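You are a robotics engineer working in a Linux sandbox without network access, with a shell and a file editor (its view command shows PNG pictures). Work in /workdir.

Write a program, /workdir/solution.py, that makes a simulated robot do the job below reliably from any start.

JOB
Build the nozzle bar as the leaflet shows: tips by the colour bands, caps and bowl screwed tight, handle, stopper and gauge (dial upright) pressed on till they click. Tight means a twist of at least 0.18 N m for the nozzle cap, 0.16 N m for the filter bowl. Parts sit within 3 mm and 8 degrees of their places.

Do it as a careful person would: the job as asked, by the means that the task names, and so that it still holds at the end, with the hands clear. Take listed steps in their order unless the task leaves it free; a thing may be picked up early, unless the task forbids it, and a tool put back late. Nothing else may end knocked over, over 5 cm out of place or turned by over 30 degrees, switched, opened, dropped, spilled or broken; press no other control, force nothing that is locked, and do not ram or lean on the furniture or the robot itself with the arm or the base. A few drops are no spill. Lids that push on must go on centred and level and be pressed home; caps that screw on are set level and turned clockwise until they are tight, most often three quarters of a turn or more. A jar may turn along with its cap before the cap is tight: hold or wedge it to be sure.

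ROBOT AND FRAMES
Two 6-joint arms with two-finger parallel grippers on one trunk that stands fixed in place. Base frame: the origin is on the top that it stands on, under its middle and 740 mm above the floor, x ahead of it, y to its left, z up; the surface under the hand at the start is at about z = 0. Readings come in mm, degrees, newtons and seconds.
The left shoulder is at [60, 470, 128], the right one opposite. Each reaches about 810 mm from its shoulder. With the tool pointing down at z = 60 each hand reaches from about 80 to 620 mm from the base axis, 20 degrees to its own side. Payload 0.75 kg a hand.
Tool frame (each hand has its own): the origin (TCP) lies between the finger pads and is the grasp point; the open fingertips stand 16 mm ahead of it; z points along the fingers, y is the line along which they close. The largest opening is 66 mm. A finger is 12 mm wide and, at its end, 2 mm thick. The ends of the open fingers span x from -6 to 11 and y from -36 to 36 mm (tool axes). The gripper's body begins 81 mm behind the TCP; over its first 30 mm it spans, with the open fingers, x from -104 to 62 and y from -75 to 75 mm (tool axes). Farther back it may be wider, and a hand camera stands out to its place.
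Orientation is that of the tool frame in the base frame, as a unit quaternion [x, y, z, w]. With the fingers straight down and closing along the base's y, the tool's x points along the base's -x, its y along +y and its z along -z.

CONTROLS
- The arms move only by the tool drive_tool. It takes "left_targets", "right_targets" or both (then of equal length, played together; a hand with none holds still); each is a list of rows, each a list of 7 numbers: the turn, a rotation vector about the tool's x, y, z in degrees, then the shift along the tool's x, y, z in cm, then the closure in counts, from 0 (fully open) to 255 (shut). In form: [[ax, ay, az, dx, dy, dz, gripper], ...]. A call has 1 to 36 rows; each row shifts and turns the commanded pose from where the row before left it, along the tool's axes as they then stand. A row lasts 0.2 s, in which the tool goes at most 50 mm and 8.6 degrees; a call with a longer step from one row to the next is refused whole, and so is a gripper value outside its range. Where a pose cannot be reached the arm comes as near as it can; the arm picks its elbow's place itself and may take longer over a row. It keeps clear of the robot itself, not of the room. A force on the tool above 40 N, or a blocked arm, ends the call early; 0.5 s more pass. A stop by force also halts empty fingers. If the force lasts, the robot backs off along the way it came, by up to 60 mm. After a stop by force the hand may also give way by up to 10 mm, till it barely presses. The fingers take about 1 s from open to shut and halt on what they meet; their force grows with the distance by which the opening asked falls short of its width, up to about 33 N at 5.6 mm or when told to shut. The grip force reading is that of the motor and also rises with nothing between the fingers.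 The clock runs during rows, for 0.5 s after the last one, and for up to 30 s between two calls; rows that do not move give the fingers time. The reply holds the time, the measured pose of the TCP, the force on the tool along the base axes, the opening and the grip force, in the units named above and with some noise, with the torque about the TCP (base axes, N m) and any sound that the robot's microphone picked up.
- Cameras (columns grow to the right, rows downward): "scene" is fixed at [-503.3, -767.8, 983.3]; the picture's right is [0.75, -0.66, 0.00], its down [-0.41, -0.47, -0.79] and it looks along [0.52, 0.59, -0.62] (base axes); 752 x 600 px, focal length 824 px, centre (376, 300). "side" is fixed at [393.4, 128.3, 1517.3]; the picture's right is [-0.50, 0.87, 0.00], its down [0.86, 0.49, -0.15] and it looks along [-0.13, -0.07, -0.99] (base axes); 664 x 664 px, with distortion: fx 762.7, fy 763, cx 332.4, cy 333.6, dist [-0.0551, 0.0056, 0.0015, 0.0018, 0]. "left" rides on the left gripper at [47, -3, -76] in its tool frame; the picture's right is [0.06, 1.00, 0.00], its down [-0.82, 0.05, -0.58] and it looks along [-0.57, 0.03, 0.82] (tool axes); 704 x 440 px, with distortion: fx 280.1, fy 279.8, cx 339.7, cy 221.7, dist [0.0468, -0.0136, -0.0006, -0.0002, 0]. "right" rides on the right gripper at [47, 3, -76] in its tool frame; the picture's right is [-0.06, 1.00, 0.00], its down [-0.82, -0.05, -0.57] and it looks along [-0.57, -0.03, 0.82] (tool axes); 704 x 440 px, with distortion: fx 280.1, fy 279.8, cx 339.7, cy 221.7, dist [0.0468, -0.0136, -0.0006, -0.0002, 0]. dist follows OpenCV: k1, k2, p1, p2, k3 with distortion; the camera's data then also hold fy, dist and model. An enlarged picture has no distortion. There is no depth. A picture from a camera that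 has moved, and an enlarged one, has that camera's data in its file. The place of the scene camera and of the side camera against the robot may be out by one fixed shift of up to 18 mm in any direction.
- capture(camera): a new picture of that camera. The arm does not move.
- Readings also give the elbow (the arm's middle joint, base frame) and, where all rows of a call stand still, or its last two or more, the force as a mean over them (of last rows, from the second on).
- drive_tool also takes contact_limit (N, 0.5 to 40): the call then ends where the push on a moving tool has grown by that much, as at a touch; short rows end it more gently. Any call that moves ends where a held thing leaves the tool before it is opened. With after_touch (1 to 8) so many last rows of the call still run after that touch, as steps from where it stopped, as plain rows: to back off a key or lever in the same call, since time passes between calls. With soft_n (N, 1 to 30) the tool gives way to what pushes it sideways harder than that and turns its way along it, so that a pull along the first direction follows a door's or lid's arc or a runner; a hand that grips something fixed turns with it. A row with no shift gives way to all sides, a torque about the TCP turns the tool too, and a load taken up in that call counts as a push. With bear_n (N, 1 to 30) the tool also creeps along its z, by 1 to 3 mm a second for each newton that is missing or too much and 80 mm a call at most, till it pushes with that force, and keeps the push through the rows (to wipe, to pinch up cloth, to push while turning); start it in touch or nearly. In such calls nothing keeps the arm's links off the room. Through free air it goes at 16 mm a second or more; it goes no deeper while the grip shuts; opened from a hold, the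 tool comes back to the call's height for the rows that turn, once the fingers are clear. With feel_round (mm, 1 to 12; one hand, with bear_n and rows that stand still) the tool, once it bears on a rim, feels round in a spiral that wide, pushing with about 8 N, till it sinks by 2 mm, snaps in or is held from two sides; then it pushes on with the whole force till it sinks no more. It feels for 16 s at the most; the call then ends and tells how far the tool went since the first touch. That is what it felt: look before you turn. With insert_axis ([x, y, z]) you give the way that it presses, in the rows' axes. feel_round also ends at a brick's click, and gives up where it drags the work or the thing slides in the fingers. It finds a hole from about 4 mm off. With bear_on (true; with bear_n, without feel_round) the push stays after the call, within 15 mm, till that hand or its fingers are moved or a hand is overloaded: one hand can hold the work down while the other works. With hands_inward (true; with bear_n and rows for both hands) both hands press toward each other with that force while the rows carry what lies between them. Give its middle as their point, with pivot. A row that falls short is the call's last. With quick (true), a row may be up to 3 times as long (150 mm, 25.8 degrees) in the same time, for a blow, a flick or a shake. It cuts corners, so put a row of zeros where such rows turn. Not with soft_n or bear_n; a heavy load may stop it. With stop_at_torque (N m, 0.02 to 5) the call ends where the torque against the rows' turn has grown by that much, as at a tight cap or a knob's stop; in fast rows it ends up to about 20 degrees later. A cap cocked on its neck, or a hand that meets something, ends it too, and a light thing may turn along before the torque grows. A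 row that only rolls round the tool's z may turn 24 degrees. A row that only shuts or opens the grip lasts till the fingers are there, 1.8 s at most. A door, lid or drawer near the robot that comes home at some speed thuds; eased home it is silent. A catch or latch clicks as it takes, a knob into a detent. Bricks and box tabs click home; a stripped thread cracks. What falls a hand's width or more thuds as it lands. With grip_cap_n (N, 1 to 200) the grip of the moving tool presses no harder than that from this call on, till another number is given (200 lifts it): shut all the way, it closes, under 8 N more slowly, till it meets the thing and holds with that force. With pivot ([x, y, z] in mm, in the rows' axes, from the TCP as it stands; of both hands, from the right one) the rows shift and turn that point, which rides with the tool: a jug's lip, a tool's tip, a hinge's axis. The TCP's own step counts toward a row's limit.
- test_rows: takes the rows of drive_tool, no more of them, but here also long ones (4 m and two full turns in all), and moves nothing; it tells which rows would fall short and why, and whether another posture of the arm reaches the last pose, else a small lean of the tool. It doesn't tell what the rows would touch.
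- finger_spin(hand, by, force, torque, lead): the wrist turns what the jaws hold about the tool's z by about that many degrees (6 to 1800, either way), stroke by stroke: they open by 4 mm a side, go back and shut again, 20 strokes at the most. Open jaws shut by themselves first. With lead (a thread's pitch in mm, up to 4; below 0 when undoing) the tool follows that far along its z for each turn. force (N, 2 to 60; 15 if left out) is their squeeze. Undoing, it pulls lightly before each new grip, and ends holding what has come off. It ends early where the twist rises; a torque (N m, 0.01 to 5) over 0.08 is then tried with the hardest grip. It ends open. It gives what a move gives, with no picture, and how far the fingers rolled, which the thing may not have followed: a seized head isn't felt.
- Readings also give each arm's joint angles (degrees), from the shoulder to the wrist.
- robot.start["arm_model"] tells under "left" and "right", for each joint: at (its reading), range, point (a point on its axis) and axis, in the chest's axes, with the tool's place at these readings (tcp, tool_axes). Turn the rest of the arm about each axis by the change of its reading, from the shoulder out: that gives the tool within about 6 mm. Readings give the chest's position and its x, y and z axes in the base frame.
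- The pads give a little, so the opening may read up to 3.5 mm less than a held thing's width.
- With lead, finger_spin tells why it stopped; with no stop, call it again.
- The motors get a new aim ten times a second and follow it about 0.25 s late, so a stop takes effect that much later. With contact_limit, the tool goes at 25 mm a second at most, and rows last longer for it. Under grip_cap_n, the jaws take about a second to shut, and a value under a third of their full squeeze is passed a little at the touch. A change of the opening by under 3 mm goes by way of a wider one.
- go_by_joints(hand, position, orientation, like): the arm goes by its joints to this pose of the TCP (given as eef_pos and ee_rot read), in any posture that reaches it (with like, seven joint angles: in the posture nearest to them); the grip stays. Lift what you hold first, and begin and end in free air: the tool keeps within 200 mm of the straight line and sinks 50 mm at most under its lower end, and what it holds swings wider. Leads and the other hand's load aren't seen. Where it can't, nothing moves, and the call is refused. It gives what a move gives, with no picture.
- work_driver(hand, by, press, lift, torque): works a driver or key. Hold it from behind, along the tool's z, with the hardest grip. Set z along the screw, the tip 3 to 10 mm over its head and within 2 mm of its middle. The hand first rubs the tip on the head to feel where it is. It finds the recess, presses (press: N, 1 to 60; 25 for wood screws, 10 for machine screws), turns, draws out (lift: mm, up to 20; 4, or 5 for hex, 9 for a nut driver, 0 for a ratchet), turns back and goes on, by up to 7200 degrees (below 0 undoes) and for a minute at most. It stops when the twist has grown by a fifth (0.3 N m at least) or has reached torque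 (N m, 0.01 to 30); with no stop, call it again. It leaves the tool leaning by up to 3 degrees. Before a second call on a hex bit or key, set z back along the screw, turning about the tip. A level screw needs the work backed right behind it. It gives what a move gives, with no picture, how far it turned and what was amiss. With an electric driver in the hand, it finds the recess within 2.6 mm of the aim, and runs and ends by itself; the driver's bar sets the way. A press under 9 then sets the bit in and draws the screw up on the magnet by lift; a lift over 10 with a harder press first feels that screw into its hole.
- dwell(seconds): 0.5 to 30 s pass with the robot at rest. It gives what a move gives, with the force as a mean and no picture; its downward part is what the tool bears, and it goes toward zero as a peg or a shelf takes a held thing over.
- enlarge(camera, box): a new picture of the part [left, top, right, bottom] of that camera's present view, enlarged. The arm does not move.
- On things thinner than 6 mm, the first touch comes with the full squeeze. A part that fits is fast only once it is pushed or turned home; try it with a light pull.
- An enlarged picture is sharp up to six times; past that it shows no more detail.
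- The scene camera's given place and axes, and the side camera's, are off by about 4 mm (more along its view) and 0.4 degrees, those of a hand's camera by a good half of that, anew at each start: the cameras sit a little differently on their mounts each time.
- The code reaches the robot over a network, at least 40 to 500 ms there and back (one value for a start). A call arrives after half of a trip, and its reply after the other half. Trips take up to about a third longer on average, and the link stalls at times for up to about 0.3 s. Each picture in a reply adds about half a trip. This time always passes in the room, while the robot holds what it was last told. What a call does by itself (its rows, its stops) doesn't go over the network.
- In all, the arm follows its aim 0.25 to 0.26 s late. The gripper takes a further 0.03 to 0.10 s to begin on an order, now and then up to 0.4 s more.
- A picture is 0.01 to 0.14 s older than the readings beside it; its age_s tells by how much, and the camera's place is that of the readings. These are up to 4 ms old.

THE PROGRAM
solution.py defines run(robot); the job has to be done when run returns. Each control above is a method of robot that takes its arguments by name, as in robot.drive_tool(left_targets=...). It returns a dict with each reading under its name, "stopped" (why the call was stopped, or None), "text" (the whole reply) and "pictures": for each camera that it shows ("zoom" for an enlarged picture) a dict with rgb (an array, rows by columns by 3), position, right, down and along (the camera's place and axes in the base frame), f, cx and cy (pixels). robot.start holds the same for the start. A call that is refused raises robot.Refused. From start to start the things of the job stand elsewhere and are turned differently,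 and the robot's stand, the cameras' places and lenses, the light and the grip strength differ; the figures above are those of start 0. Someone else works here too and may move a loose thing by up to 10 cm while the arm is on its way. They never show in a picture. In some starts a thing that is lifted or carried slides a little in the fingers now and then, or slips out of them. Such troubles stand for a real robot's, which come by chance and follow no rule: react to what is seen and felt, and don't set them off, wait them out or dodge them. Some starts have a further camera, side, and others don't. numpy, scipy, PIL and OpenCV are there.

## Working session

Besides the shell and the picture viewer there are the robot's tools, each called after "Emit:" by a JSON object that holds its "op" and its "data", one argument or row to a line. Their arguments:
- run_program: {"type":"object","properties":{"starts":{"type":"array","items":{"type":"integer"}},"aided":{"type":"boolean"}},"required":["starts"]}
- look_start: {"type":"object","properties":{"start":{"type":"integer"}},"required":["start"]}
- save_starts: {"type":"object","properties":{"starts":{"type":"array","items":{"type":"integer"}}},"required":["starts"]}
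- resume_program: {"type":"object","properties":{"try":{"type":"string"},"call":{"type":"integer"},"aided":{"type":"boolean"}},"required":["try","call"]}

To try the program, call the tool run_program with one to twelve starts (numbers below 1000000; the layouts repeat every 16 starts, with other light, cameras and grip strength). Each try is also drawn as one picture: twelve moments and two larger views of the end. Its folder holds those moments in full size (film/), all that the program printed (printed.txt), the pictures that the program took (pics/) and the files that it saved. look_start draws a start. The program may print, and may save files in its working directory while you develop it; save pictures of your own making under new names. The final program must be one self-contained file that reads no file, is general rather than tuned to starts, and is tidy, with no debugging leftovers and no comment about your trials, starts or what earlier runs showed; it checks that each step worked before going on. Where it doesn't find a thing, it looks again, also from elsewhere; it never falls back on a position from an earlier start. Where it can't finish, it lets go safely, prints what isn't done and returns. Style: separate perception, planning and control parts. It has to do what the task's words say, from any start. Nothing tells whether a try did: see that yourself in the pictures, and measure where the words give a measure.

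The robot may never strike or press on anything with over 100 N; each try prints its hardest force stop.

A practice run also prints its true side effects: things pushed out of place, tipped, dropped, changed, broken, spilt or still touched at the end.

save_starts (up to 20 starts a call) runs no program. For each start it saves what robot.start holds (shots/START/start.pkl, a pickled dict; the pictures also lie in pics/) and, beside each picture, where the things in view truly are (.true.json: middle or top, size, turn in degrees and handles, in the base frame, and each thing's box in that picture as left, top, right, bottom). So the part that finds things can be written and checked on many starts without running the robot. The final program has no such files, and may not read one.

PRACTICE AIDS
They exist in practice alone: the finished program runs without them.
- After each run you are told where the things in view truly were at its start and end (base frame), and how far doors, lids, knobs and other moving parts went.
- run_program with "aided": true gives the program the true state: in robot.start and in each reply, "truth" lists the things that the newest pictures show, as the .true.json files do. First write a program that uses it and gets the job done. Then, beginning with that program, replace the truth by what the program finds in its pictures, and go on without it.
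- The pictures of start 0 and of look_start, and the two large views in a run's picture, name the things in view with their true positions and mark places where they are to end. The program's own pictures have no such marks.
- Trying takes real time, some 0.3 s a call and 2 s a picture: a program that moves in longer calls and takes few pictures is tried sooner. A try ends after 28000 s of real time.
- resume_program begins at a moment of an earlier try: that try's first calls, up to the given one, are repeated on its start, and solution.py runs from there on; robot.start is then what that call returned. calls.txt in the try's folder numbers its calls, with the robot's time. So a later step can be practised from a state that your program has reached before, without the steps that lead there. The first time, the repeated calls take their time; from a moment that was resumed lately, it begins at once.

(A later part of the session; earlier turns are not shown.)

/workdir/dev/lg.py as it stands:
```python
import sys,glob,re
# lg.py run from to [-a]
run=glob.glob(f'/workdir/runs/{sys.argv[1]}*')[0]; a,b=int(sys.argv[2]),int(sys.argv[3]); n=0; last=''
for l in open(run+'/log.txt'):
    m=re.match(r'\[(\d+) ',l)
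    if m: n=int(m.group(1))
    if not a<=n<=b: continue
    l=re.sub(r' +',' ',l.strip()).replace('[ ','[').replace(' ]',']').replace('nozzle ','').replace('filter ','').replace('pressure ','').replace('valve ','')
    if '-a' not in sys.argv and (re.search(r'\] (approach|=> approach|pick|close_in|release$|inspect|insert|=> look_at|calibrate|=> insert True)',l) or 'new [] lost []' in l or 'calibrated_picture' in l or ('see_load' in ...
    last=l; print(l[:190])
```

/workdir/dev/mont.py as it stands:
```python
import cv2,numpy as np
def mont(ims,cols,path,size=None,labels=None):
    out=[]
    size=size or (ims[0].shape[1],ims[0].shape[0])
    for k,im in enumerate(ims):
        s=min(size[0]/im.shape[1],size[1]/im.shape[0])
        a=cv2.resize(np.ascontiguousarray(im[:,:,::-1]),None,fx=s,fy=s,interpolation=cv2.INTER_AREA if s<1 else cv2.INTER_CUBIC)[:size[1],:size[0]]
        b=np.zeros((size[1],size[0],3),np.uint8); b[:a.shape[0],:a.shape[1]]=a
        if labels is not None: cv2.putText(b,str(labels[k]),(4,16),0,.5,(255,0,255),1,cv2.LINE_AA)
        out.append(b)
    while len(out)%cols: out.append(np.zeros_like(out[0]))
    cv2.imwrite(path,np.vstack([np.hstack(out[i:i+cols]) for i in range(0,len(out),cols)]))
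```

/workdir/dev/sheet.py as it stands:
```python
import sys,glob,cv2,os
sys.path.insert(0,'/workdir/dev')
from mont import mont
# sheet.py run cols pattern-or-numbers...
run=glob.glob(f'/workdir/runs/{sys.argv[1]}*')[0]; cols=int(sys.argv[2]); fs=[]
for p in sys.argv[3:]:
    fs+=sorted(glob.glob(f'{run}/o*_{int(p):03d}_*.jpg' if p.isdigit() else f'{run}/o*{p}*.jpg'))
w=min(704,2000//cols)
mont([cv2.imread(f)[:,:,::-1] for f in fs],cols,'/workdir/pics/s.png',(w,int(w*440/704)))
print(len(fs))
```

Emit:
{"op": "run_program", "data": {
  "starts": [32,33,37,38,41,43,45,46]
}}

```text
start 32: the program ran to its end; ended at 1181 s after 773 calls; force stops 0; side effects: none; picture: runs/023_start32/film.png
truly, at the start (base frame, mm): strainer middle [107.0, 161.0, 16.0], turned 35.0 degrees; strainer middle [453.0, 75.0, 16.0], turned 58.0 degrees; strainer middle [138.0, 17.0, 16.0], turned 44.0 degrees; strainer middle [268.0, -390.0, 16.0], turned 162.0 degrees; blue nozzle tip middle [310.0, 233.0, 13.0], turned 104.0 degrees; blue nozzle tip middle [298.0, -90.0, 13.0], turned -14.0 degrees; yellow nozzle tip middle [318.0, 185.0, 13.0], turned 144.0 degrees; yellow nozzle tip middle [185.0, 16.0, 13.0], turned -104.0 degrees; filter screen middle [446.0, 262.0, 29.0], turned -154.0 degrees; nozzle cap middle [219.0, 457.0, 12.0], turned -47.0 degrees; nozzle cap middle [313.0, 363.0, 12.0], turned -161.0 degrees; nozzle cap middle [297.0, -269.0, 12.0], turned 55.0 degrees; nozzle cap middle [147.0, -261.0, 12.0], turned -154.0 degrees; filter bowl middle [405.0, 519.0, 30.0], turned -80.0 degrees; valve handle middle [415.0, -152.0, 8.0], turned 41.0 degrees; pressure gauge middle [323.0, 50.0, 20.0], turned -85.0 degrees
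truly, at the end (base frame, mm): strainer middle [370.0, 200.0, 70.0], turned 120.0 degrees; strainer middle [370.0, 130.0, 70.0], turned 56.0 degrees; strainer middle [370.0, 59.0, 70.0], turned 68.0 degrees; strainer middle [369.0, -10.0, 70.0], turned 150.0 degrees; blue nozzle tip middle [369.0, 200.0, 92.0], turned 148.0 degrees; blue nozzle tip middle [369.0, -10.0, 92.0], turned -78.0 degrees; yellow nozzle tip middle [370.0, 129.0, 92.0], turned 125.0 degrees; yellow nozzle tip middle [370.0, 60.0, 92.0], turned -84.0 degrees; filter screen middle [370.0, 339.0, 85.0], turned -133.0 degrees; nozzle cap middle [370.0, 130.0, 80.0], turned -94.0 degrees; nozzle cap middle [370.0, 200.0, 80.0], turned -176.0 degrees; nozzle cap middle [370.0, -10.0, 80.0], turned -47.0 degrees; nozzle cap middle [370.0, 60.0, 80.0], turned -177.0 degrees; filter bowl middle [370.0, 340.0, 88.0], turned -110.0 degrees; valve handle middle [370.0, 265.0, 72.0], turned 90.0 degrees; pressure gauge middle [370.0, -80.0, 74.0], turned -90.0 degrees
03:45:53 real 1261 cpu 82 {'drive_tool': '591 987s sim 1181', 'enlarge': '139 136s sim 0', 'capture': '43 50s sim 0'} nozzle cap 1: the nozzle cap isn't where it was | The nozzle bar is built.

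start 33: the program ran to its end; ended at 33 s after 16 calls; force stops 0; side effects: none; picture: runs/023_start33/film.png
truly, at the start (base frame, mm): strainer middle [129.0, 112.0, 16.0], turned 7.0 degrees; strainer middle [209.0, 145.0, 16.0], turned 136.0 degrees; strainer middle [369.0, 68.0, 16.0], turned 86.0 degrees; strainer middle [135.0, -316.0, 16.0], turned -153.0 degrees; blue nozzle tip middle [220.0, 249.0, 13.0], turned -84.0 degrees; blue nozzle tip middle [256.0, -114.0, 13.0], turned 144.0 degrees; yellow nozzle tip middle [341.0, 220.0, 13.0], turned -10.0 degrees; yellow nozzle tip middle [346.0, -39.0, 13.0], turned 173.0 degrees; filter screen middle [432.0, 523.0, 29.0], turned 138.0 degrees; nozzle cap middle [452.0, 350.0, 12.0], turned -76.0 degrees; nozzle cap middle [447.0, 444.0, 12.0], turned -46.0 degrees; nozzle cap middle [207.0, -201.0, 12.0], turned 132.0 degrees; nozzle cap middle [190.0, -316.0, 12.0], turned -12.0 degrees; filter bowl middle [601.0, 341.0, 30.0], turned -142.0 degrees; valve handle middle [342.0, -284.0, 8.0], turned -170.0 degrees; pressure gauge middle [203.0, 70.0, 20.0], turned 105.0 degrees
truly, at the end (base frame, mm): strainer middle [129.0, 112.0, 16.0], turned 7.0 degrees; strainer middle [209.0, 145.0, 16.0], turned 136.0 degrees; strainer middle [369.0, 68.0, 16.0], turned 86.0 degrees; strainer middle [135.0, -316.0, 16.0], turned -153.0 degrees; blue nozzle tip middle [220.0, 249.0, 13.0], turned -84.0 degrees; blue nozzle tip middle [256.0, -114.0, 13.0], turned 144.0 degrees; yellow nozzle tip middle [341.0, 220.0, 13.0], turned -10.0 degrees; yellow nozzle tip middle [346.0, -39.0, 13.0], turned 173.0 degrees; filter screen middle [432.0, 523.0, 29.0], turned 138.0 degrees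; nozzle cap middle [452.0, 350.0, 12.0], turned -76.0 degrees; nozzle cap middle [447.0, 444.0, 12.0], turned -46.0 degrees; nozzle cap middle [207.0, -201.0, 12.0], turned 132.0 degrees; nozzle cap middle [190.0, -316.0, 12.0], turned -12.0 degrees; filter bowl middle [601.0, 341.0, 30.0], turned -142.0 degrees; valve handle middle [342.0, -284.0, 8.0], turned -170.0 degrees; pressure gauge middle [203.0, 70.0, 20.0], turned 105.0 degrees
03:46:05 real 34 cpu 2 {'drive_tool': '10 21s sim 33', 'enlarge': '2 4s sim 0', 'capture': '4 7s sim 0'} Nothing is done: no clear way for the arm

start 37: the program ran to its end; ended at 3247 s after 1512 calls; force stops 0; side effects: none; picture: runs/023_start37/film.png
truly, at the start (base frame, mm): strainer middle [154.0, 159.0, 16.0], turned 98.0 degrees; strainer middle [327.0, 316.0, 16.0], turned -120.0 degrees; strainer middle [186.0, -163.0, 16.0], turned 49.0 degrees; strainer middle [410.0, 10.0, 16.0], turned -6.0 degrees; blue nozzle tip middle [201.0, 180.0, 13.0], turned 101.0 degrees; blue nozzle tip middle [286.0, -148.0, 13.0], turned -12.0 degrees; yellow nozzle tip middle [203.0, 90.0, 13.0], turned -61.0 degrees; yellow nozzle tip middle [179.0, -120.0, 13.0], turned -126.0 degrees; filter screen middle [418.0, 105.0, 29.0], turned 166.0 degrees; nozzle cap middle [67.0, 254.0, 12.0], turned -31.0 degrees; nozzle cap middle [197.0, 357.0, 12.0], turned -28.0 degrees; nozzle cap middle [113.0, -183.0, 12.0], turned -66.0 degrees; nozzle cap middle [389.0, -443.0, 12.0], turned -144.0 degrees; filter bowl middle [475.0, 425.0, 30.0], turned -1.0 degrees; valve handle middle [367.0, -323.0, 8.0], turned 127.0 degrees; pressure gauge middle [245.0, 5.0, 26.0], turned -90.0 degrees
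truly, at the end (base frame, mm): strainer middle [371.0, 30.0, 70.0], turned 125.0 degrees; strainer middle [369.0, 99.0, 70.0], turned -119.0 degrees; strainer middle [370.0, -110.0, 70.0], turned 51.0 degrees; strainer middle [369.0, -40.0, 70.0], turned -3.0 degrees; blue nozzle tip middle [369.0, 99.0, 92.0], turned 143.0 degrees; blue nozzle tip middle [370.0, -111.0, 92.0], turned 23.0 degrees; yellow nozzle tip middle [370.0, 30.0, 92.0], turned -31.0 degrees; yellow nozzle tip middle [370.0, -40.0, 92.0], turned -175.0 degrees; filter screen middle [369.0, 240.0, 85.0], turned 174.0 degrees; nozzle cap middle [370.0, 30.0, 80.0], turned -118.0 degrees; nozzle cap middle [370.0, 100.0, 80.0], turned -25.0 degrees; nozzle cap middle [370.0, -40.0, 80.0], turned -165.0 degrees; nozzle cap middle [370.0, -110.0, 80.0], turned -144.0 degrees; filter bowl middle [370.0, 240.0, 88.0], turned -30.0 degrees; valve handle middle [370.0, 165.0, 72.0], turned 90.0 degrees; pressure gauge middle [370.0, -180.0, 74.0], turned -90.0 degrees
03:46:07 real 2735 cpu 300 {'drive_tool': '1046 1964s sim 3247', 'enlarge': '151 162s sim 0', 'capture': '315 296s sim 0'} blue tip 4: the fingers haven't got the blue tip as they should | valve handle: the valve handle isn't where it was | pressure gauge: the pressure gauge isn't where it was | pressure gauge: the pressure gauge isn't where it was | pressure gauge: the pressure gauge isn't where it was | pressure gauge: the pressure gauge isn't where it was | pressure gauge: no way to grip the pressure gauge | pressure gauge: no pressure gauge is to be found | The nozzle bar is built.

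start 38: the program ran to its end; ended at 3039 s after 1490 calls; force stops 0; side effects: none; picture: runs/023_start38/film.png
truly, at the start (base frame, mm): strainer middle [324.0, 277.0, 16.0], turned 109.0 degrees; strainer middle [560.0, 167.0, 16.0], turned 87.0 degrees; strainer middle [357.0, -162.0, 16.0], turned 179.0 degrees; strainer middle [232.0, -243.0, 16.0], turned 95.0 degrees; blue nozzle tip middle [196.0, 182.0, 13.0], turned 125.0 degrees; blue nozzle tip middle [222.0, -158.0, 13.0], turned 49.0 degrees; yellow nozzle tip middle [295.0, 105.0, 25.0], turned -90.0 degrees; yellow nozzle tip middle [238.0, -95.0, 13.0], turned -11.0 degrees; filter screen middle [422.0, 385.0, 29.0], turned 97.0 degrees; nozzle cap middle [498.0, 157.0, 12.0], turned 166.0 degrees; nozzle cap middle [494.0, 271.0, 12.0], turned 69.0 degrees; nozzle cap middle [264.0, -331.0, 12.0], turned -101.0 degrees; nozzle cap middle [173.0, -337.0, 12.0], turned 140.0 degrees; filter bowl middle [497.0, 352.0, 30.0], turned -100.0 degrees; valve handle middle [347.0, -408.0, 8.0], turned -116.0 degrees; pressure gauge middle [210.0, 60.0, 20.0], turned 10.0 degrees
truly, at the end (base frame, mm): strainer middle [421.0, 99.0, 70.0], turned 120.0 degrees; strainer middle [419.0, 29.0, 70.0], turned 106.0 degrees; strainer middle [420.0, -111.0, 70.0], turned 139.0 degrees; strainer middle [419.0, -41.0, 70.0], turned 59.0 degrees; blue nozzle tip middle [420.0, 99.0, 92.0], turned 147.0 degrees; blue nozzle tip middle [421.0, -111.0, 92.0], turned 54.0 degrees; yellow nozzle tip middle [420.0, 29.0, 92.0], turned -30.0 degrees; yellow nozzle tip middle [419.0, -41.0, 92.0], turned -60.0 degrees; filter screen middle [419.0, 240.0, 85.0], turned 106.0 degrees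; nozzle cap middle [420.0, 30.0, 80.0], turned -175.0 degrees; nozzle cap middle [420.0, 100.0, 80.0], turned 45.0 degrees; nozzle cap middle [420.0, -40.0, 80.0], turned 172.0 degrees; nozzle cap middle [420.0, -110.0, 80.0], turned 118.0 degrees; filter bowl middle [420.0, 240.0, 88.0], turned -117.0 degrees; valve handle middle [420.0, 165.0, 72.0], turned -90.0 degrees; pressure gauge middle [420.0, -180.0, 75.0], turned -90.0 degrees
03:44:29 real 2597 cpu 216 {'drive_tool': '1078 1914s sim 3038', 'enlarge': '165 192s sim 0', 'capture': '247 264s sim 0'} blue tip 1: the fingers haven't got the blue tip as they should | yellow tip 2: the fingers haven't got the yellow tip as they should | yellow tip 2: the fingers haven't got the yellow tip as they should | yellow tip 2: the fingers haven't got the yellow tip as they should | valve handle: the valve handle isn't where it was | valve handle: the valve handle hasn't clicked | valve handle: the valve handle hasn't clicked | valve handle: the valve handle hasn't clicked | valve handle: the valve handle hasn't clicked | valve handle: the valve handle hasn't clicked | stopper: the stopper isn't where it was | stopper: the stopper isn't where it was | stopper: the stopper isn't where it was | stopper: no stopper is to be found | stopper: the stopper isn't where it was | stopper: the stopper isn't where it was | stopper: no stopper is to be found | Not done: stopper

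start 41: the program ran to its end; ended at 1773 s after 1108 calls; force stops 0; side effects: none; picture: runs/023_start41/film.png
truly, at the start (base frame, mm): strainer middle [308.0, 232.0, 16.0], turned 56.0 degrees; strainer middle [249.0, 422.0, 16.0], turned -112.0 degrees; strainer middle [123.0, -13.0, 16.0], turned 161.0 degrees; strainer middle [172.0, 11.0, 16.0], turned -101.0 degrees; blue nozzle tip middle [192.0, 234.0, 13.0], turned 73.0 degrees; blue nozzle tip middle [311.0, -57.0, 13.0], turned -25.0 degrees; yellow nozzle tip middle [245.0, 205.0, 25.0], turned -90.0 degrees; yellow nozzle tip middle [280.0, -8.0, 13.0], turned -123.0 degrees; filter screen middle [204.0, 510.0, 29.0], turned -174.0 degrees; nozzle cap middle [135.0, 344.0, 12.0], turned 21.0 degrees; nozzle cap middle [195.0, 429.0, 12.0], turned -12.0 degrees; nozzle cap middle [294.0, -227.0, 12.0], turned -50.0 degrees; nozzle cap middle [174.0, -198.0, 12.0], turned 82.0 degrees; filter bowl middle [460.0, 456.0, 30.0], turned -69.0 degrees; valve handle middle [431.0, -249.0, 8.0], turned 149.0 degrees; pressure gauge middle [205.0, 104.0, 15.0], turned -132.0 degrees
truly, at the end (base frame, mm): strainer middle [371.0, 130.0, 70.0], turned 55.0 degrees; strainer middle [369.0, 200.0, 70.0], turned -99.0 degrees; strainer middle [370.0, -9.0, 70.0], turned -90.0 degrees; strainer middle [370.0, 60.0, 70.0], turned -63.0 degrees; blue nozzle tip middle [370.0, 200.0, 92.0], turned 91.0 degrees; blue nozzle tip middle [370.0, -10.0, 92.0], turned -76.0 degrees; yellow nozzle tip middle [371.0, 130.0, 92.0], turned -90.0 degrees; yellow nozzle tip middle [370.0, 61.0, 92.0], turned -110.0 degrees; filter screen middle [369.0, 340.0, 85.0], turned 148.0 degrees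; nozzle cap middle [370.0, 130.0, 80.0], turned 48.0 degrees; nozzle cap middle [370.0, 200.0, 80.0], turned -21.0 degrees; nozzle cap middle [370.0, -10.0, 80.0], turned -101.0 degrees; nozzle cap middle [370.0, 60.0, 80.0], turned 58.0 degrees; filter bowl middle [370.0, 340.0, 88.0], turned -111.0 degrees; valve handle middle [176.0, 43.0, 8.0], turned -135.0 degrees; pressure gauge middle [370.0, -80.0, 74.0], turned -90.0 degrees
03:44:32 real 1947 cpu 296 {'drive_tool': '827 1355s sim 1773', 'enlarge': '194 186s sim 0', 'capture': '87 91s sim 0'} in its socket | valve handle: no way to grip the valve handle | valve handle: no way to grip the valve handle | valve handle: no way to grip the valve handle | valve handle: no way to grip the valve handle | valve handle: no way to grip the valve handle | valve handle: no way to grip the valve handle | valve handle: no way to grip the valve handle | valve handle: the valve handle doesn't go in | valve handle: no way to grip the valve handle | valve handle: no way to grip the valve handle | valve handle: no way to grip the valve handle | valve handle: no way to grip the valve handle | valve handle: no way to grip the valve handle | valve handle: the valve handle doesn't go in | valve handle: no way to grip the valve handle | valve handle: no way to grip the valve handle | valve handle: no way to grip the valve handle | valve handle: no way to grip the valve handle | Not done: valve handle

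start 43: the program ran to its end; ended at 2016 s after 1141 calls; force stops 1, the hardest at 44 N; side effects: none; picture: runs/023_start43/film.png
truly, at the start (base frame, mm): strainer middle [165.0, 277.0, 16.0], turned -146.0 degrees; strainer middle [462.0, -157.0, 16.0], turned -76.0 degrees; strainer middle [155.0, -246.0, 16.0], turned -144.0 degrees; strainer middle [110.0, -113.0, 16.0], turned 20.0 degrees; blue nozzle tip middle [348.0, 132.0, 13.0], turned -72.0 degrees; blue nozzle tip middle [236.0, -186.0, 13.0], turned -67.0 degrees; yellow nozzle tip middle [248.0, 87.0, 8.0], turned -143.0 degrees; yellow nozzle tip middle [347.0, -120.0, 13.0], turned -137.0 degrees; filter screen middle [454.0, -48.0, 29.0], turned -5.0 degrees; nozzle cap middle [280.0, 258.0, 12.0], turned 147.0 degrees; nozzle cap middle [188.0, 341.0, 12.0], turned -142.0 degrees; nozzle cap middle [426.0, -358.0, 12.0], turned -178.0 degrees; nozzle cap middle [396.0, -477.0, 12.0], turned 13.0 degrees; filter bowl middle [404.0, 341.0, 30.0], turned -95.0 degrees; valve handle middle [617.0, -357.0, 8.0], turned 75.0 degrees; pressure gauge middle [229.0, -28.0, 20.0], turned 178.0 degrees
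truly, at the end (base frame, mm): strainer middle [419.0, 50.0, 70.0], turned 92.0 degrees; strainer middle [419.0, -160.0, 70.0], turned -73.0 degrees; strainer middle [419.0, -90.0, 70.0], turned 154.0 degrees; strainer middle [421.0, -20.0, 70.0], turned -17.0 degrees; blue nozzle tip middle [419.0, 50.0, 92.0], turned -22.0 degrees; blue nozzle tip middle [420.0, -160.0, 92.0], turned -82.0 degrees; yellow nozzle tip middle [420.0, -19.0, 92.0], turned 168.0 degrees; yellow nozzle tip middle [419.0, -90.0, 92.0], turned -68.0 degrees; filter screen middle [419.0, 189.0, 85.0], turned 99.0 degrees; nozzle cap middle [420.0, 50.0, 80.0], turned 84.0 degrees; nozzle cap middle [420.0, -20.0, 80.0], turned 134.0 degrees; nozzle cap middle [420.0, -160.0, 80.0], turned -95.0 degrees; nozzle cap middle [420.0, -90.0, 80.0], turned -30.0 degrees; filter bowl middle [420.0, 190.0, 88.0], turned -170.0 degrees; valve handle middle [420.0, 115.0, 72.0], turned 90.0 degrees; pressure gauge middle [420.0, -230.0, 74.0], turned -90.0 degrees
03:44:29 real 1925 cpu 173 {'drive_tool': '874 1416s sim 2016', 'enlarge': '180 219s sim 0', 'capture': '87 104s sim 0'}  they should | stopper: the fingers haven't got the stopper as they should | stopper: the fingers haven't got the stopper as they should | stopper: the fingers haven't got the stopper as they should | stopper: the fingers haven't got the stopper as they should | stopper: the fingers haven't got the stopper as they should | stopper: the fingers haven't got the stopper as they should | stopper: the fingers haven't got the stopper as they should | stopper: the fingers haven't got the stopper as they should | stopper: the fingers haven't got the stopper as they should | stopper: the fingers haven't got the stopper as they should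 | stopper: the fingers haven't got the stopper as they should | stopper: the fingers haven't got the stopper as they should | stopper: the fingers haven't got the stopper as they should | stopper: the fingers haven't got the stopper as they should | Not done: stopper

start 45: the program ran to its end; ended at 2175 s after 1200 calls; force stops 10, the hardest at 46 N; side effects: none; picture: runs/023_start45/film.png
truly, at the start (base frame, mm): strainer middle [267.0, 152.0, 16.0], turned 179.0 degrees; strainer middle [214.0, 405.0, 16.0], turned 87.0 degrees; strainer middle [141.0, -360.0, 16.0], turned 146.0 degrees; strainer middle [294.0, 89.0, 16.0], turned 146.0 degrees; blue nozzle tip middle [231.0, 226.0, 13.0], turned 165.0 degrees; blue nozzle tip middle [133.0, -137.0, 13.0], turned -107.0 degrees; yellow nozzle tip middle [138.0, 162.0, 8.0], turned -41.0 degrees; yellow nozzle tip middle [245.0, -33.0, 13.0], turned -55.0 degrees; filter screen middle [379.0, 421.0, 29.0], turned 25.0 degrees; nozzle cap middle [186.0, 335.0, 12.0], turned -122.0 degrees; nozzle cap middle [383.0, 303.0, 12.0], turned -93.0 degrees; nozzle cap middle [187.0, -256.0, 12.0], turned 88.0 degrees; nozzle cap middle [55.0, -262.0, 12.0], turned -87.0 degrees; filter bowl middle [507.0, 320.0, 30.0], turned -101.0 degrees; valve handle middle [299.0, -376.0, 8.0], turned 15.0 degrees; pressure gauge middle [125.0, 75.0, 20.0], turned -156.0 degrees
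truly, at the end (base frame, mm): strainer middle [320.0, 80.0, 70.0], turned -164.0 degrees; strainer middle [320.0, 150.0, 70.0], turned 90.0 degrees; strainer middle [320.0, 10.0, 70.0], turned -113.0 degrees; strainer middle [320.0, -61.0, 70.0], turned 122.0 degrees; blue nozzle tip middle [320.0, 149.0, 92.0], turned 169.0 degrees; blue nozzle tip middle [320.0, -61.0, 92.0], turned -179.0 degrees; yellow nozzle tip middle [152.0, 164.0, 8.0], turned -38.0 degrees; yellow nozzle tip middle [319.0, 10.0, 92.0], turned -4.0 degrees; filter screen middle [320.0, 289.0, 85.0], turned 30.0 degrees; nozzle cap middle [320.0, -60.0, 80.0], turned -92.0 degrees; nozzle cap middle [383.0, 303.0, 12.0], turned -93.0 degrees; nozzle cap middle [320.0, 10.0, 80.0], turned 12.0 degrees; nozzle cap middle [320.0, 150.0, 80.0], turned 96.0 degrees; filter bowl middle [320.0, 290.0, 88.0], turned -116.0 degrees; valve handle middle [320.0, 215.0, 72.0], turned 90.0 degrees; pressure gauge middle [320.0, -130.0, 74.0], turned -90.0 degrees
03:44:34 real 2064 cpu 246 {'drive_tool': '870 1445s sim 2175', 'enlarge': '167 162s sim 0', 'capture': '163 199s sim 0'} low tip 2: the fingers haven't got the yellow tip as they should | yellow tip 2: the fingers haven't got the yellow tip as they should | yellow tip 2: the fingers haven't got the yellow tip as they should | yellow tip 2: the yellow tip isn't where it was | yellow tip 2: the fingers haven't got the yellow tip as they should | yellow tip 2: the fingers haven't got the yellow tip as they should | yellow tip 2: no clear way for the arm | yellow tip 2: no clear way for the arm | yellow tip 2: no clear way for the arm | yellow tip 2: no clear way for the arm | yellow tip 2: no clear way for the arm | yellow tip 2: no clear way for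 the arm | yellow tip 2: no clear way for the arm | nozzle cap 1: the nozzle cap has slipped from the fingers | nozzle cap 1: stopped in row 12 (left hand): the held thing left the tool; the commanded pose is now the measured one | Not done: yellow tip 2, nozzle cap 2

start 46: the program ran to its end; ended at 1925 s after 1193 calls; force stops 0; side effects: none; picture: runs/023_start46/film.png
truly, at the start (base frame, mm): strainer middle [236.0, 384.0, 16.0], turned 110.0 degrees; strainer middle [322.0, 266.0, 16.0], turned -68.0 degrees; strainer middle [135.0, -372.0, 16.0], turned -59.0 degrees; strainer middle [338.0, -137.0, 16.0], turned -45.0 degrees; blue nozzle tip middle [50.0, 149.0, 13.0], turned 178.0 degrees; blue nozzle tip middle [68.0, -156.0, 13.0], turned 88.0 degrees; yellow nozzle tip middle [107.0, 116.0, 13.0], turned 51.0 degrees; yellow nozzle tip middle [70.0, -94.0, 13.0], turned -128.0 degrees; filter screen middle [6.0, 192.0, 29.0], turned 139.0 degrees; nozzle cap middle [158.0, 289.0, 12.0], turned 53.0 degrees; nozzle cap middle [92.0, 333.0, 12.0], turned -76.0 degrees; nozzle cap middle [-14.0, -263.0, 12.0], turned 168.0 degrees; nozzle cap middle [138.0, -309.0, 12.0], turned -27.0 degrees; filter bowl middle [374.0, 398.0, 30.0], turned 87.0 degrees; valve handle middle [209.0, -309.0, 8.0], turned 126.0 degrees; pressure gauge middle [218.0, -73.0, 15.0], turned 77.0 degrees
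truly, at the end (base frame, mm): strainer middle [270.0, 100.0, 70.0], turned 150.0 degrees; strainer middle [270.0, 30.0, 70.0], turned -92.0 degrees; strainer middle [135.0, -372.0, 16.0], turned -59.0 degrees; strainer middle [270.0, -40.0, 70.0], turned -62.0 degrees; blue nozzle tip middle [270.0, 100.0, 92.0], turned -78.0 degrees; blue nozzle tip middle [68.0, -156.0, 13.0], turned 88.0 degrees; yellow nozzle tip middle [270.0, 30.0, 92.0], turned 49.0 degrees; yellow nozzle tip middle [270.0, -40.0, 92.0], turned 168.0 degrees; filter screen middle [270.0, 241.0, 85.0], turned -123.0 degrees; nozzle cap middle [270.0, 100.0, 80.0], turned 88.0 degrees; nozzle cap middle [270.0, 30.0, 80.0], turned -7.0 degrees; nozzle cap middle [270.0, -40.0, 80.0], turned 64.0 degrees; nozzle cap middle [138.0, -309.0, 12.0], turned -27.0 degrees; filter bowl middle [270.0, 240.0, 88.0], turned 133.0 degrees; valve handle middle [270.0, 165.0, 72.0], turned 91.0 degrees; pressure gauge middle [270.0, -180.0, 74.0], turned -90.0 degrees
03:46:08 real 1854 cpu 200 {'drive_tool': '920 1369s sim 1925', 'enlarge': '177 167s sim 0', 'capture': '96 104s sim 0'} d | strainer 4: the fingers haven't got the strainer as they should | strainer 4: the fingers haven't got the strainer as they should | strainer 4: no way to grip the strainer | strainer 4: no way to grip the strainer | strainer 4: the fingers haven't got the strainer as they should | strainer 4: the fingers haven't got the strainer as they should | strainer 4: the fingers haven't got the strainer as they should | strainer 4: the fingers haven't got the strainer as they should | strainer 4: the fingers haven't got the strainer as they should | strainer 4: the fingers haven't got the strainer as they should | strainer 4: the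 fingers haven't got the strainer as they should | strainer 4: the fingers haven't got the strainer as they should | nozzle cap 2: the nozzle cap isn't where it was | filter bowl: the filter bowl isn't tight and home yet | Not done: strainer 4, blue tip 4, nozzle cap 4
```

```bash
cd /workdir; python3 dev/lg.py 023_start33 0 100 -a; echo; for s in 32 37 38 41 43 45 46; do echo "== $s"; awk '/^\[/{n=$1" "$2} !/^[\[ ]/{print n, $0}' runs/023_start$s/log.txt | cut -c1-110 | awk '{k=$0; sub(/^[^ ]+ [^ ]+ /,"",k); if(k==p){c++} else {if(c)print "   x"c+1; c=0; print}; p=k} END{if(c)print "   x"c+1}'; done
```

```text
[0 0] survey
[3 5] fit 001_find_mount score 0.71 n 227 chg [-2.5 -1.1 1.7 -0. 0.1 0.1]
[4 7] find_mount left [49.8 -1.8 -76.6]
[7 13] fit 002_find_mount score 0.80 n 195 chg [1.7 1.2 -5.8 -0.1 0. 0.1]
[8 15] find_mount right [46. 2.5 -69.4]
[10 15] first_sight left [415. 50. 0.] t0.0 y0.0
[12 20] fit 003_first_sight score 0.08 n 327 chg [-27.5 11.1 -8.4 2.1 1.1 -3.]
[12 20] fit 004_first_sight score 0.30 n 328 chg [-1. 10.6 4.9 1.3 0.9 -6.]
[12 20] calibrate left base [391.5 648. -4.8] t0.3 y-12.3 off [2.4 -7.1 11.4 -6.3 -10. -156.4]
[13 26] => first_sight View
[13 26] first_sight right [415. 50. 0.] t0.0 y0.0
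[15 29] fit 005_first_sight score 0.50 n 301 chg [26.6 -36.1 -13.7 -2.4 -0.9 -3.3]
[15 29] calibrate right base [-2.2 5. 0.1] t0.0 y0.3 off [0.8 -0.4 -0.6 1.8 -0.7 -2.1]
[16 33] => first_sight View
[16 33] move left [395. 160. 170.] t180.0 y120.0 None
Nothing is done: no clear way for the arm

== 32
[271 385] nozzle cap 1: the nozzle cap isn't where it was
[772 1178] The nozzle bar is built.
== 37
[264 380] blue tip 4: the fingers haven't got the blue tip as they should
[695 1105] valve handle: the valve handle isn't where it was
[810 1270] pressure gauge: the pressure gauge isn't where it was
   x4
[1301 2752] pressure gauge: no way to grip the pressure gauge
[1471 3178] pressure gauge: no pressure gauge is to be found
[1511 3244] The nozzle bar is built.
== 38
[163 293] blue tip 1: the fingers haven't got the blue tip as they should
[211 359] yellow tip 2: the fingers haven't got the yellow tip as they should
   x3
[809 1460] valve handle: the valve handle isn't where it was
[888 1590] valve handle: the valve handle hasn't clicked
   x5
[1031 1790] stopper: the stopper isn't where it was
   x3
[1249 2424] stopper: no stopper is to be found
[1257 2442] stopper: the stopper isn't where it was
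   x2
[1450 2971] stopper: no stopper is to be found
[1489 3034] Not done: stopper
== 41
[175 260] blue tip 1: the fingers haven't got the blue tip as they should
[674 1060] valve handle: the valve handle isn't where it was
[730 1125] valve handle: the valve handle isn't in its socket
[739 1138] valve handle: no way to grip the valve handle
   x7
[864 1341] valve handle: the valve handle doesn't go in
[880 1367] valve handle: no way to grip the valve handle
   x5
[976 1532] valve handle: the valve handle doesn't go in
[992 1556] valve handle: no way to grip the valve handle
   x4
[1106 1764] Not done: valve handle
== 43
[297 498] nozzle cap 1: the nozzle cap isn't where it was
[767 1417] stopper: the fingers haven't got the stopper as they should
   x21
[1140 2011] Not done: stopper
== 45
[98 188] strainer 3: the strainer isn't where it was
   x2
[287 575] strainer 4: no strainer is to be found
[362 708] yellow tip 2: stopped in row 2 (left hand): the force on the tool passed its limit at 45 N (the read
[381 738] yellow tip 2: stopped in row 2 (left hand): the force on the tool passed its limit at 46 N (the read
[400 768] yellow tip 2: stopped in row 2 (left hand): the force on the tool passed its limit at 42 N (the read
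[419 799] yellow tip 2: stopped in row 2 (left hand): the force on the tool passed its limit at 45 N (the read
[438 829] yellow tip 2: stopped in row 2 (left hand): the force on the tool passed its limit at 42 N (the read
[464 868] yellow tip 2: the fingers haven't got the yellow tip as they should
[479 893] yellow tip 2: stopped in row 2 (left hand): the force on the tool passed its limit at 42 N (the read
   x2
[523 961] yellow tip 2: the fingers haven't got the yellow tip as they should
   x3
[578 1054] yellow tip 2: the yellow tip isn't where it was
[595 1086] yellow tip 2: the fingers haven't got the yellow tip as they should
   x2
[624 1141] yellow tip 2: no clear way for the arm
   x7
[709 1304] nozzle cap 1: the nozzle cap has slipped from the fingers
[727 1330] nozzle cap 1: stopped in row 12 (left hand): the held thing left the tool; the commanded pose is no
[1199 2170] Not done: yellow tip 2, nozzle cap 2
== 46
[138 216] strainer 4: the fingers haven't got the strainer as they should
   x11
[336 519] strainer 4: no way to grip the strainer
   x2
[378 580] strainer 4: the fingers haven't got the strainer as they should
   x8
[714 1123] nozzle cap 2: the nozzle cap isn't where it was
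[1023 1621] filter bowl: the filter bowl isn't tight and home yet
[1192 1917] Not done: strainer 4, blue tip 4, nozzle cap 4
```

```bash
cd /workdir && python3 dev/sheet.py 023_start33 2 1 2 3 4 5; grep -h "first_sight score" runs/02[23]*/log.txt runs/01[5-9]*/log.txt | sed 's/  */ /g'; grep -h "find_mount score" runs/02[23]*/log.txt | sed 's/  */ /g'
```

```text
5
[12 16] fit 003_first_sight score 0.53 n 377 chg [-12.7 -27.9 7.9 -2.8 -0.1 -1.9]
[12 16] fit 004_first_sight score 0.52 n 380 chg [-2. 2.3 7.1 -2.4 -0.1 -1.6]
[15 23] fit 005_first_sight score 0.46 n 280 chg [ 20.4 -31.6 -12.9 -2.5 -0.6 -3. ]
[12 16] fit 003_first_sight score 0.07 n 354 chg [-34.3 -6.8 -14.9 0.5 3.1 -1.6]
[12 16] fit 004_first_sight score 0.04 n 516 chg [ 28. 7.5 -25.9 2.3 0.3 3.8]
[14 19] fit 005_first_sight score 0.22 n 522 chg [-27.8 12.9 2.9 -1.8 1. -2.5]
[14 19] fit 006_first_sight score 0.46 n 540 chg [-2.1 -0.8 6.9 -2.4 0.2 -3.2]
[17 25] fit 007_first_sight score 0.47 n 227 chg [ -9.9 -26.8 -2.2 0.9 1.9 -3.2]
[12 15] fit 003_first_sight score 0.53 n 352 chg [-6.8 -0. -6.9 0.4 0.3 -1.3]
[12 15] fit 004_first_sight score 0.04 n 550 chg [-2.5 -7.7 -8.4 1. 0.8 0.6]
[15 21] fit 005_first_sight score 0.40 n 156 chg [ -2. -12.8 -14.6 -1.4 0.9 -0.6]
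[12 20] fit 003_first_sight score 0.08 n 327 chg [-27.5 11.1 -8.4 2.1 1.1 -3. ]
[12 20] fit 004_first_sight score 0.30 n 328 chg [-1. 10.6 4.9 1.3 0.9 -6. ]
[15 29] fit 005_first_sight score 0.50 n 301 chg [ 26.6 -36.1 -13.7 -2.4 -0.9 -3.3]
[12 15] fit 003_first_sight score 0.54 n 336 chg [16.6 -0.1 1.6 1.1 -2.8 -0.3]
[12 15] fit 004_first_sight score 0.50 n 339 chg [ 0.4 -10.5 2.2 0.8 -2.2 0.9]
[15 21] fit 005_first_sight score 0.41 n 345 chg [ 24.5 -22.4 -4.6 -1.9 -2.2 -2.4]
[12 17] fit 003_first_sight score 0.49 n 374 chg [ 16.3 -19.7 17.4 -2.4 -2.7 0.1]
[12 17] fit 004_first_sight score 0.49 n 371 chg [-18.3 -2. 16.6 -2.1 -2.2 -4.1]
[15 24] fit 005_first_sight score 0.44 n 298 chg [-2.2 4. 3.7 2.1 0.3 -2.8]
[12 12] fit 003_first_sight score 0.52 n 361 chg [16.5 14.6 -3.9 1.3 -2. 1.2]
[12 12] fit 004_first_sight score 0.52 n 362 chg [ 6.3 -10.4 -3.7 1.2 -1.9 1.1]
[15 19] fit 005_first_sight score 0.46 n 148 chg [10.8 19.3 6. -0.6 -3.4 3.3]
[12 18] fit 003_first_sight score 0.56 n 278 chg [ -3.2 -15. -4.3 0.3 0.3 -5. ]
[12 18] fit 004_first_sight score 0.04 n 592 chg [-0.9 4.2 -3.2 0.8 0.5 0.9]
[15 25] fit 005_first_sight score 0.38 n 371 chg [ 17.3 -15.1 -7.5 -1.8 -0.2 -0.9]
[12 14] fit 003_first_sight score 0.54 n 320 chg [12.4 -1.6 -3.7 1.2 -0.6 -0.5]
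[12 14] fit 004_first_sight score 0.03 n 418 chg [ 5.2 -0.3 6.9 0.3 -1.1 0.3]
[15 21] fit 005_first_sight score 0.37 n 173 chg [33.6 -3.1 4.5 0.3 -3. -1.5]
[12 13] fit 003_first_sight score 0.50 n 390 chg [23. 1. 7.8 -2.9 -0.3 4.9]
[12 13] fit 004_first_sight score 0.49 n 390 chg [-2.4 -3.8 7.8 -2.9 -0.1 -1. ]
[15 19] fit 005_first_sight score 0.53 n 541 chg [ 6.8 9.4 -7.1 -1. -0.4 1.7]
[12 18] fit 003_first_sight score 0.51 n 326 chg [ 3.5 10.5 -7.8 0.6 0.1 -1.5]
[12 18] fit 004_first_sight score 0.05 n 512 chg [-10.1 -9.4 -8.7 0.8 0.3 -2.1]
[15 24] fit 005_first_sight score 0.39 n 154 chg [ 6.3 -2.8 -13.9 -1.2 0.6 -0.4]
[15 24] fit 006_first_sight score 0.07 n 522 chg [-12.8 -3. 1.1 0.3 0.6 2.1]
[12 13] fit 003_first_sight score 0.50 n 356 chg [24.7 8.7 -3.7 0.9 -1.7 0.9]
[12 13] fit 004_first_sight score 0.03 n 533 chg [ 37.1 -3.2 -16.8 1.5 -2.1 1.6]
[15 19] fit 005_first_sight score 0.49 n 151 chg [19.5 15. 5.4 -0.7 -3.7 3.4]
[15 19] fit 006_first_sight score 0.05 n 518 chg [ 0.3 0.7 -24.3 -2.8 -1.7 2.3]
[12 15] fit 003_first_sight score 0.53 n 282 chg [-21.4 -9.9 -3.3 0.2 0.5 -3.5]
[12 15] fit 004_first_sight score 0.04 n 595 chg [-1.6 0.3 -3.4 0.3 0.1 0.8]
[15 21] fit 005_first_sight score 0.47 n 379 chg [-0.4 -9.2 -5.5 -1.5 -0.8 0.5]
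[15 21] fit 006_first_sight score 0.23 n 400 chg [-19.6 -6.8 -8.3 -0.5 0.1 -4.9]
[12 16] fit 003_first_sight score 0.47 n 385 chg [-17.8 5.8 -11.1 1. 1.2 0.1]
[12 16] fit 004_first_sight score 0.52 n 389 chg [ 8. -14.2 -10.8 0.8 0.5 1.4]
[15 22] fit 005_first_sight score 0.40 n 226 chg [ -9.7 -13.8 -4.8 0.3 1.3 -2.9]
[15 22] fit 006_first_sight score 0.12 n 325 chg [ 5.4 3.7 8.4 0. -0.5 0.8]
[12 13] fit 003_first_sight score 0.50 n 320 chg [ 2. -6.5 -4.8 1.2 -0.2 -0.5]
[12 13] fit 004_first_sight score 0.04 n 452 chg [ 66.6 -10.4 -2. -0. -1.6 -4. ]
[15 20] fit 005_first_sight score 0.38 n 173 chg [23.1 -8.8 3.1 0.2 -2.2 -1.5]
[15 20] fit 006_first_sight score 0.02 n 483 chg [35.3 3.4 10.7 1.6 -4.4 -0.5]
[12 14] fit 003_first_sight score 0.48 n 383 chg [24.1 -9.7 8.4 -3.2 -0.2 5.1]
[12 14] fit 004_first_sight score 0.48 n 383 chg [-1.4 -4.6 8.4 -3.1 -0.1 -0.9]
[15 20] fit 005_first_sight score 0.47 n 457 chg [ 5.3 -0.8 -7.5 -1.1 -0.2 1.9]
[15 20] fit 006_first_sight score 0.47 n 456 chg [ 0.3 4.2 -7.5 -1.1 -0.2 0.4]
[12 16] fit 003_first_sight score 0.53 n 286 chg [24.3 -1. 0.7 1.2 -2.8 -0.6]
[12 16] fit 004_first_sight score 0.05 n 441 chg [ 7.7 -11.8 19.6 -1.8 0.8 1.1]
[15 23] fit 005_first_sight score 0.41 n 322 chg [ 34. -22.8 -4.3 -2. -2.6 -2.2]
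[15 23] fit 006_first_sight score 0.42 n 321 chg [ 2.9 7.6 -4.2 -1.8 -2.3 2.4]
[12 20] fit 003_first_sight score 0.51 n 324 chg [ 23.2 -22.2 18.3 -2.3 -2.9 1.5]
[12 20] fit 004_first_sight score 0.51 n 324 chg [ 8.2 -7.1 17.9 -2.1 -2.6 1.6]
[15 28] fit 005_first_sight score 0.42 n 307 chg [ 5.8 -3.2 4.2 1.6 0. -2.1]
[15 28] fit 006_first_sight score 0.41 n 308 chg [ 1. 1.7 4. 1.5 -0. -0.6]
[12 18] fit 003_first_sight score 0.51 n 324 chg [ 2.9 10.6 -7.5 0.6 0.4 -1.5]
[12 18] fit 004_first_sight score 0.04 n 524 chg [-9.9 -9.1 -7.7 0.8 -0.1 -2.1]
[15 25] fit 005_first_sight score 0.37 n 157 chg [ 6. -2.8 -14.5 -1.2 0.7 -0.4]
[12 16] fit 003_first_sight score 0.55 n 295 chg [24.6 -1.4 1. 1.1 -2.8 -0.6]
[12 16] fit 004_first_sight score 0.06 n 466 chg [ 14.2 -16.7 -8.2 0.4 -2.7 -1. ]
[15 23] fit 005_first_sight score 0.42 n 340 chg [ 33.2 -22.9 -4.4 -2. -2.4 -2.1]
[12 16] fit 003_first_sight score 0.55 n 292 chg [24.7 -1.1 0.4 1.3 -3. -0.6]
[12 16] fit 004_first_sight score 0.04 n 426 chg [-15.1 -26.2 -37.3 -3.7 0.6 1. ]
[15 23] fit 005_first_sight score 0.42 n 340 chg [ 33.5 -23. -4.4 -2. -2.5 -2.2]
[3 4] fit 001_find_mount score 0.69 n 212 chg [ 2.3 -0.9 -3.4 -0. -0.1 0. ]
[7 11] fit 002_find_mount score 0.72 n 229 chg [-0.1 -3.8 0.4 -0.1 0. 0.1]
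[3 4] fit 001_find_mount score 0.67 n 204 chg [-0.2 0.6 -3.4 0.1 0.1 -0. ]
[7 11] fit 002_find_mount score 0.65 n 216 chg [-4.6 1.9 1.4 0. 0.2 -0.1]
[3 4] fit 001_find_mount score 0.63 n 207 chg [-1.1 -2.8 -2.4 0.1 0. -0. ]
[7 10] fit 002_find_mount score 0.72 n 195 chg [ 0.6 -3.1 -5.2 -0.1 0. 0.1]
[3 5] fit 001_find_mount score 0.71 n 227 chg [-2.5 -1.1 1.7 -0. 0.1 0.1]
[7 13] fit 002_find_mount score 0.80 n 195 chg [ 1.7 1.2 -5.8 -0.1 0. 0.1]
[3 4] fit 001_find_mount score 0.73 n 214 chg [ 2.6 -0.9 -3.6 -0. -0.1 0. ]
[7 10] fit 002_find_mount score 0.74 n 197 chg [ 2. 2.6 -6. -0.1 -0.1 0.2]
[3 4] fit 001_find_mount score 0.71 n 224 chg [-0.5 -4.3 -0.2 0.1 0.1 0.1]
[7 11] fit 002_find_mount score 0.72 n 232 chg [ 0.5 -2.5 0. -0. 0. 0.1]
[3 3] fit 001_find_mount score 0.64 n 222 chg [-2.9 -1.5 0.7 0. 0.1 0. ]
[7 8] fit 002_find_mount score 0.74 n 220 chg [ 1.3 -0.5 -2.3 -0.1 -0. 0.1]
[3 5] fit 001_find_mount score 0.64 n 229 chg [ 0.6 -0.8 -0.5 0.1 0. -0. ]
[7 12] fit 002_find_mount score 0.64 n 237 chg [ 0.4 1.5 0.9 0.2 0. -0.3]
[3 4] fit 001_find_mount score 0.67 n 238 chg [ 4.7 -2.3 -1.4 0. -0.2 0.1]
[7 9] fit 002_find_mount score 0.75 n 233 chg [ 1. 0.3 0. -0.1 -0.1 0.2]
[3 3] fit 001_find_mount score 0.71 n 227 chg [-0.2 -1. 0.2 0. 0. -0.1]
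[7 8] fit 002_find_mount score 0.73 n 209 chg [ 3.3 -0.8 -4.7 0. -0. 0. ]
```

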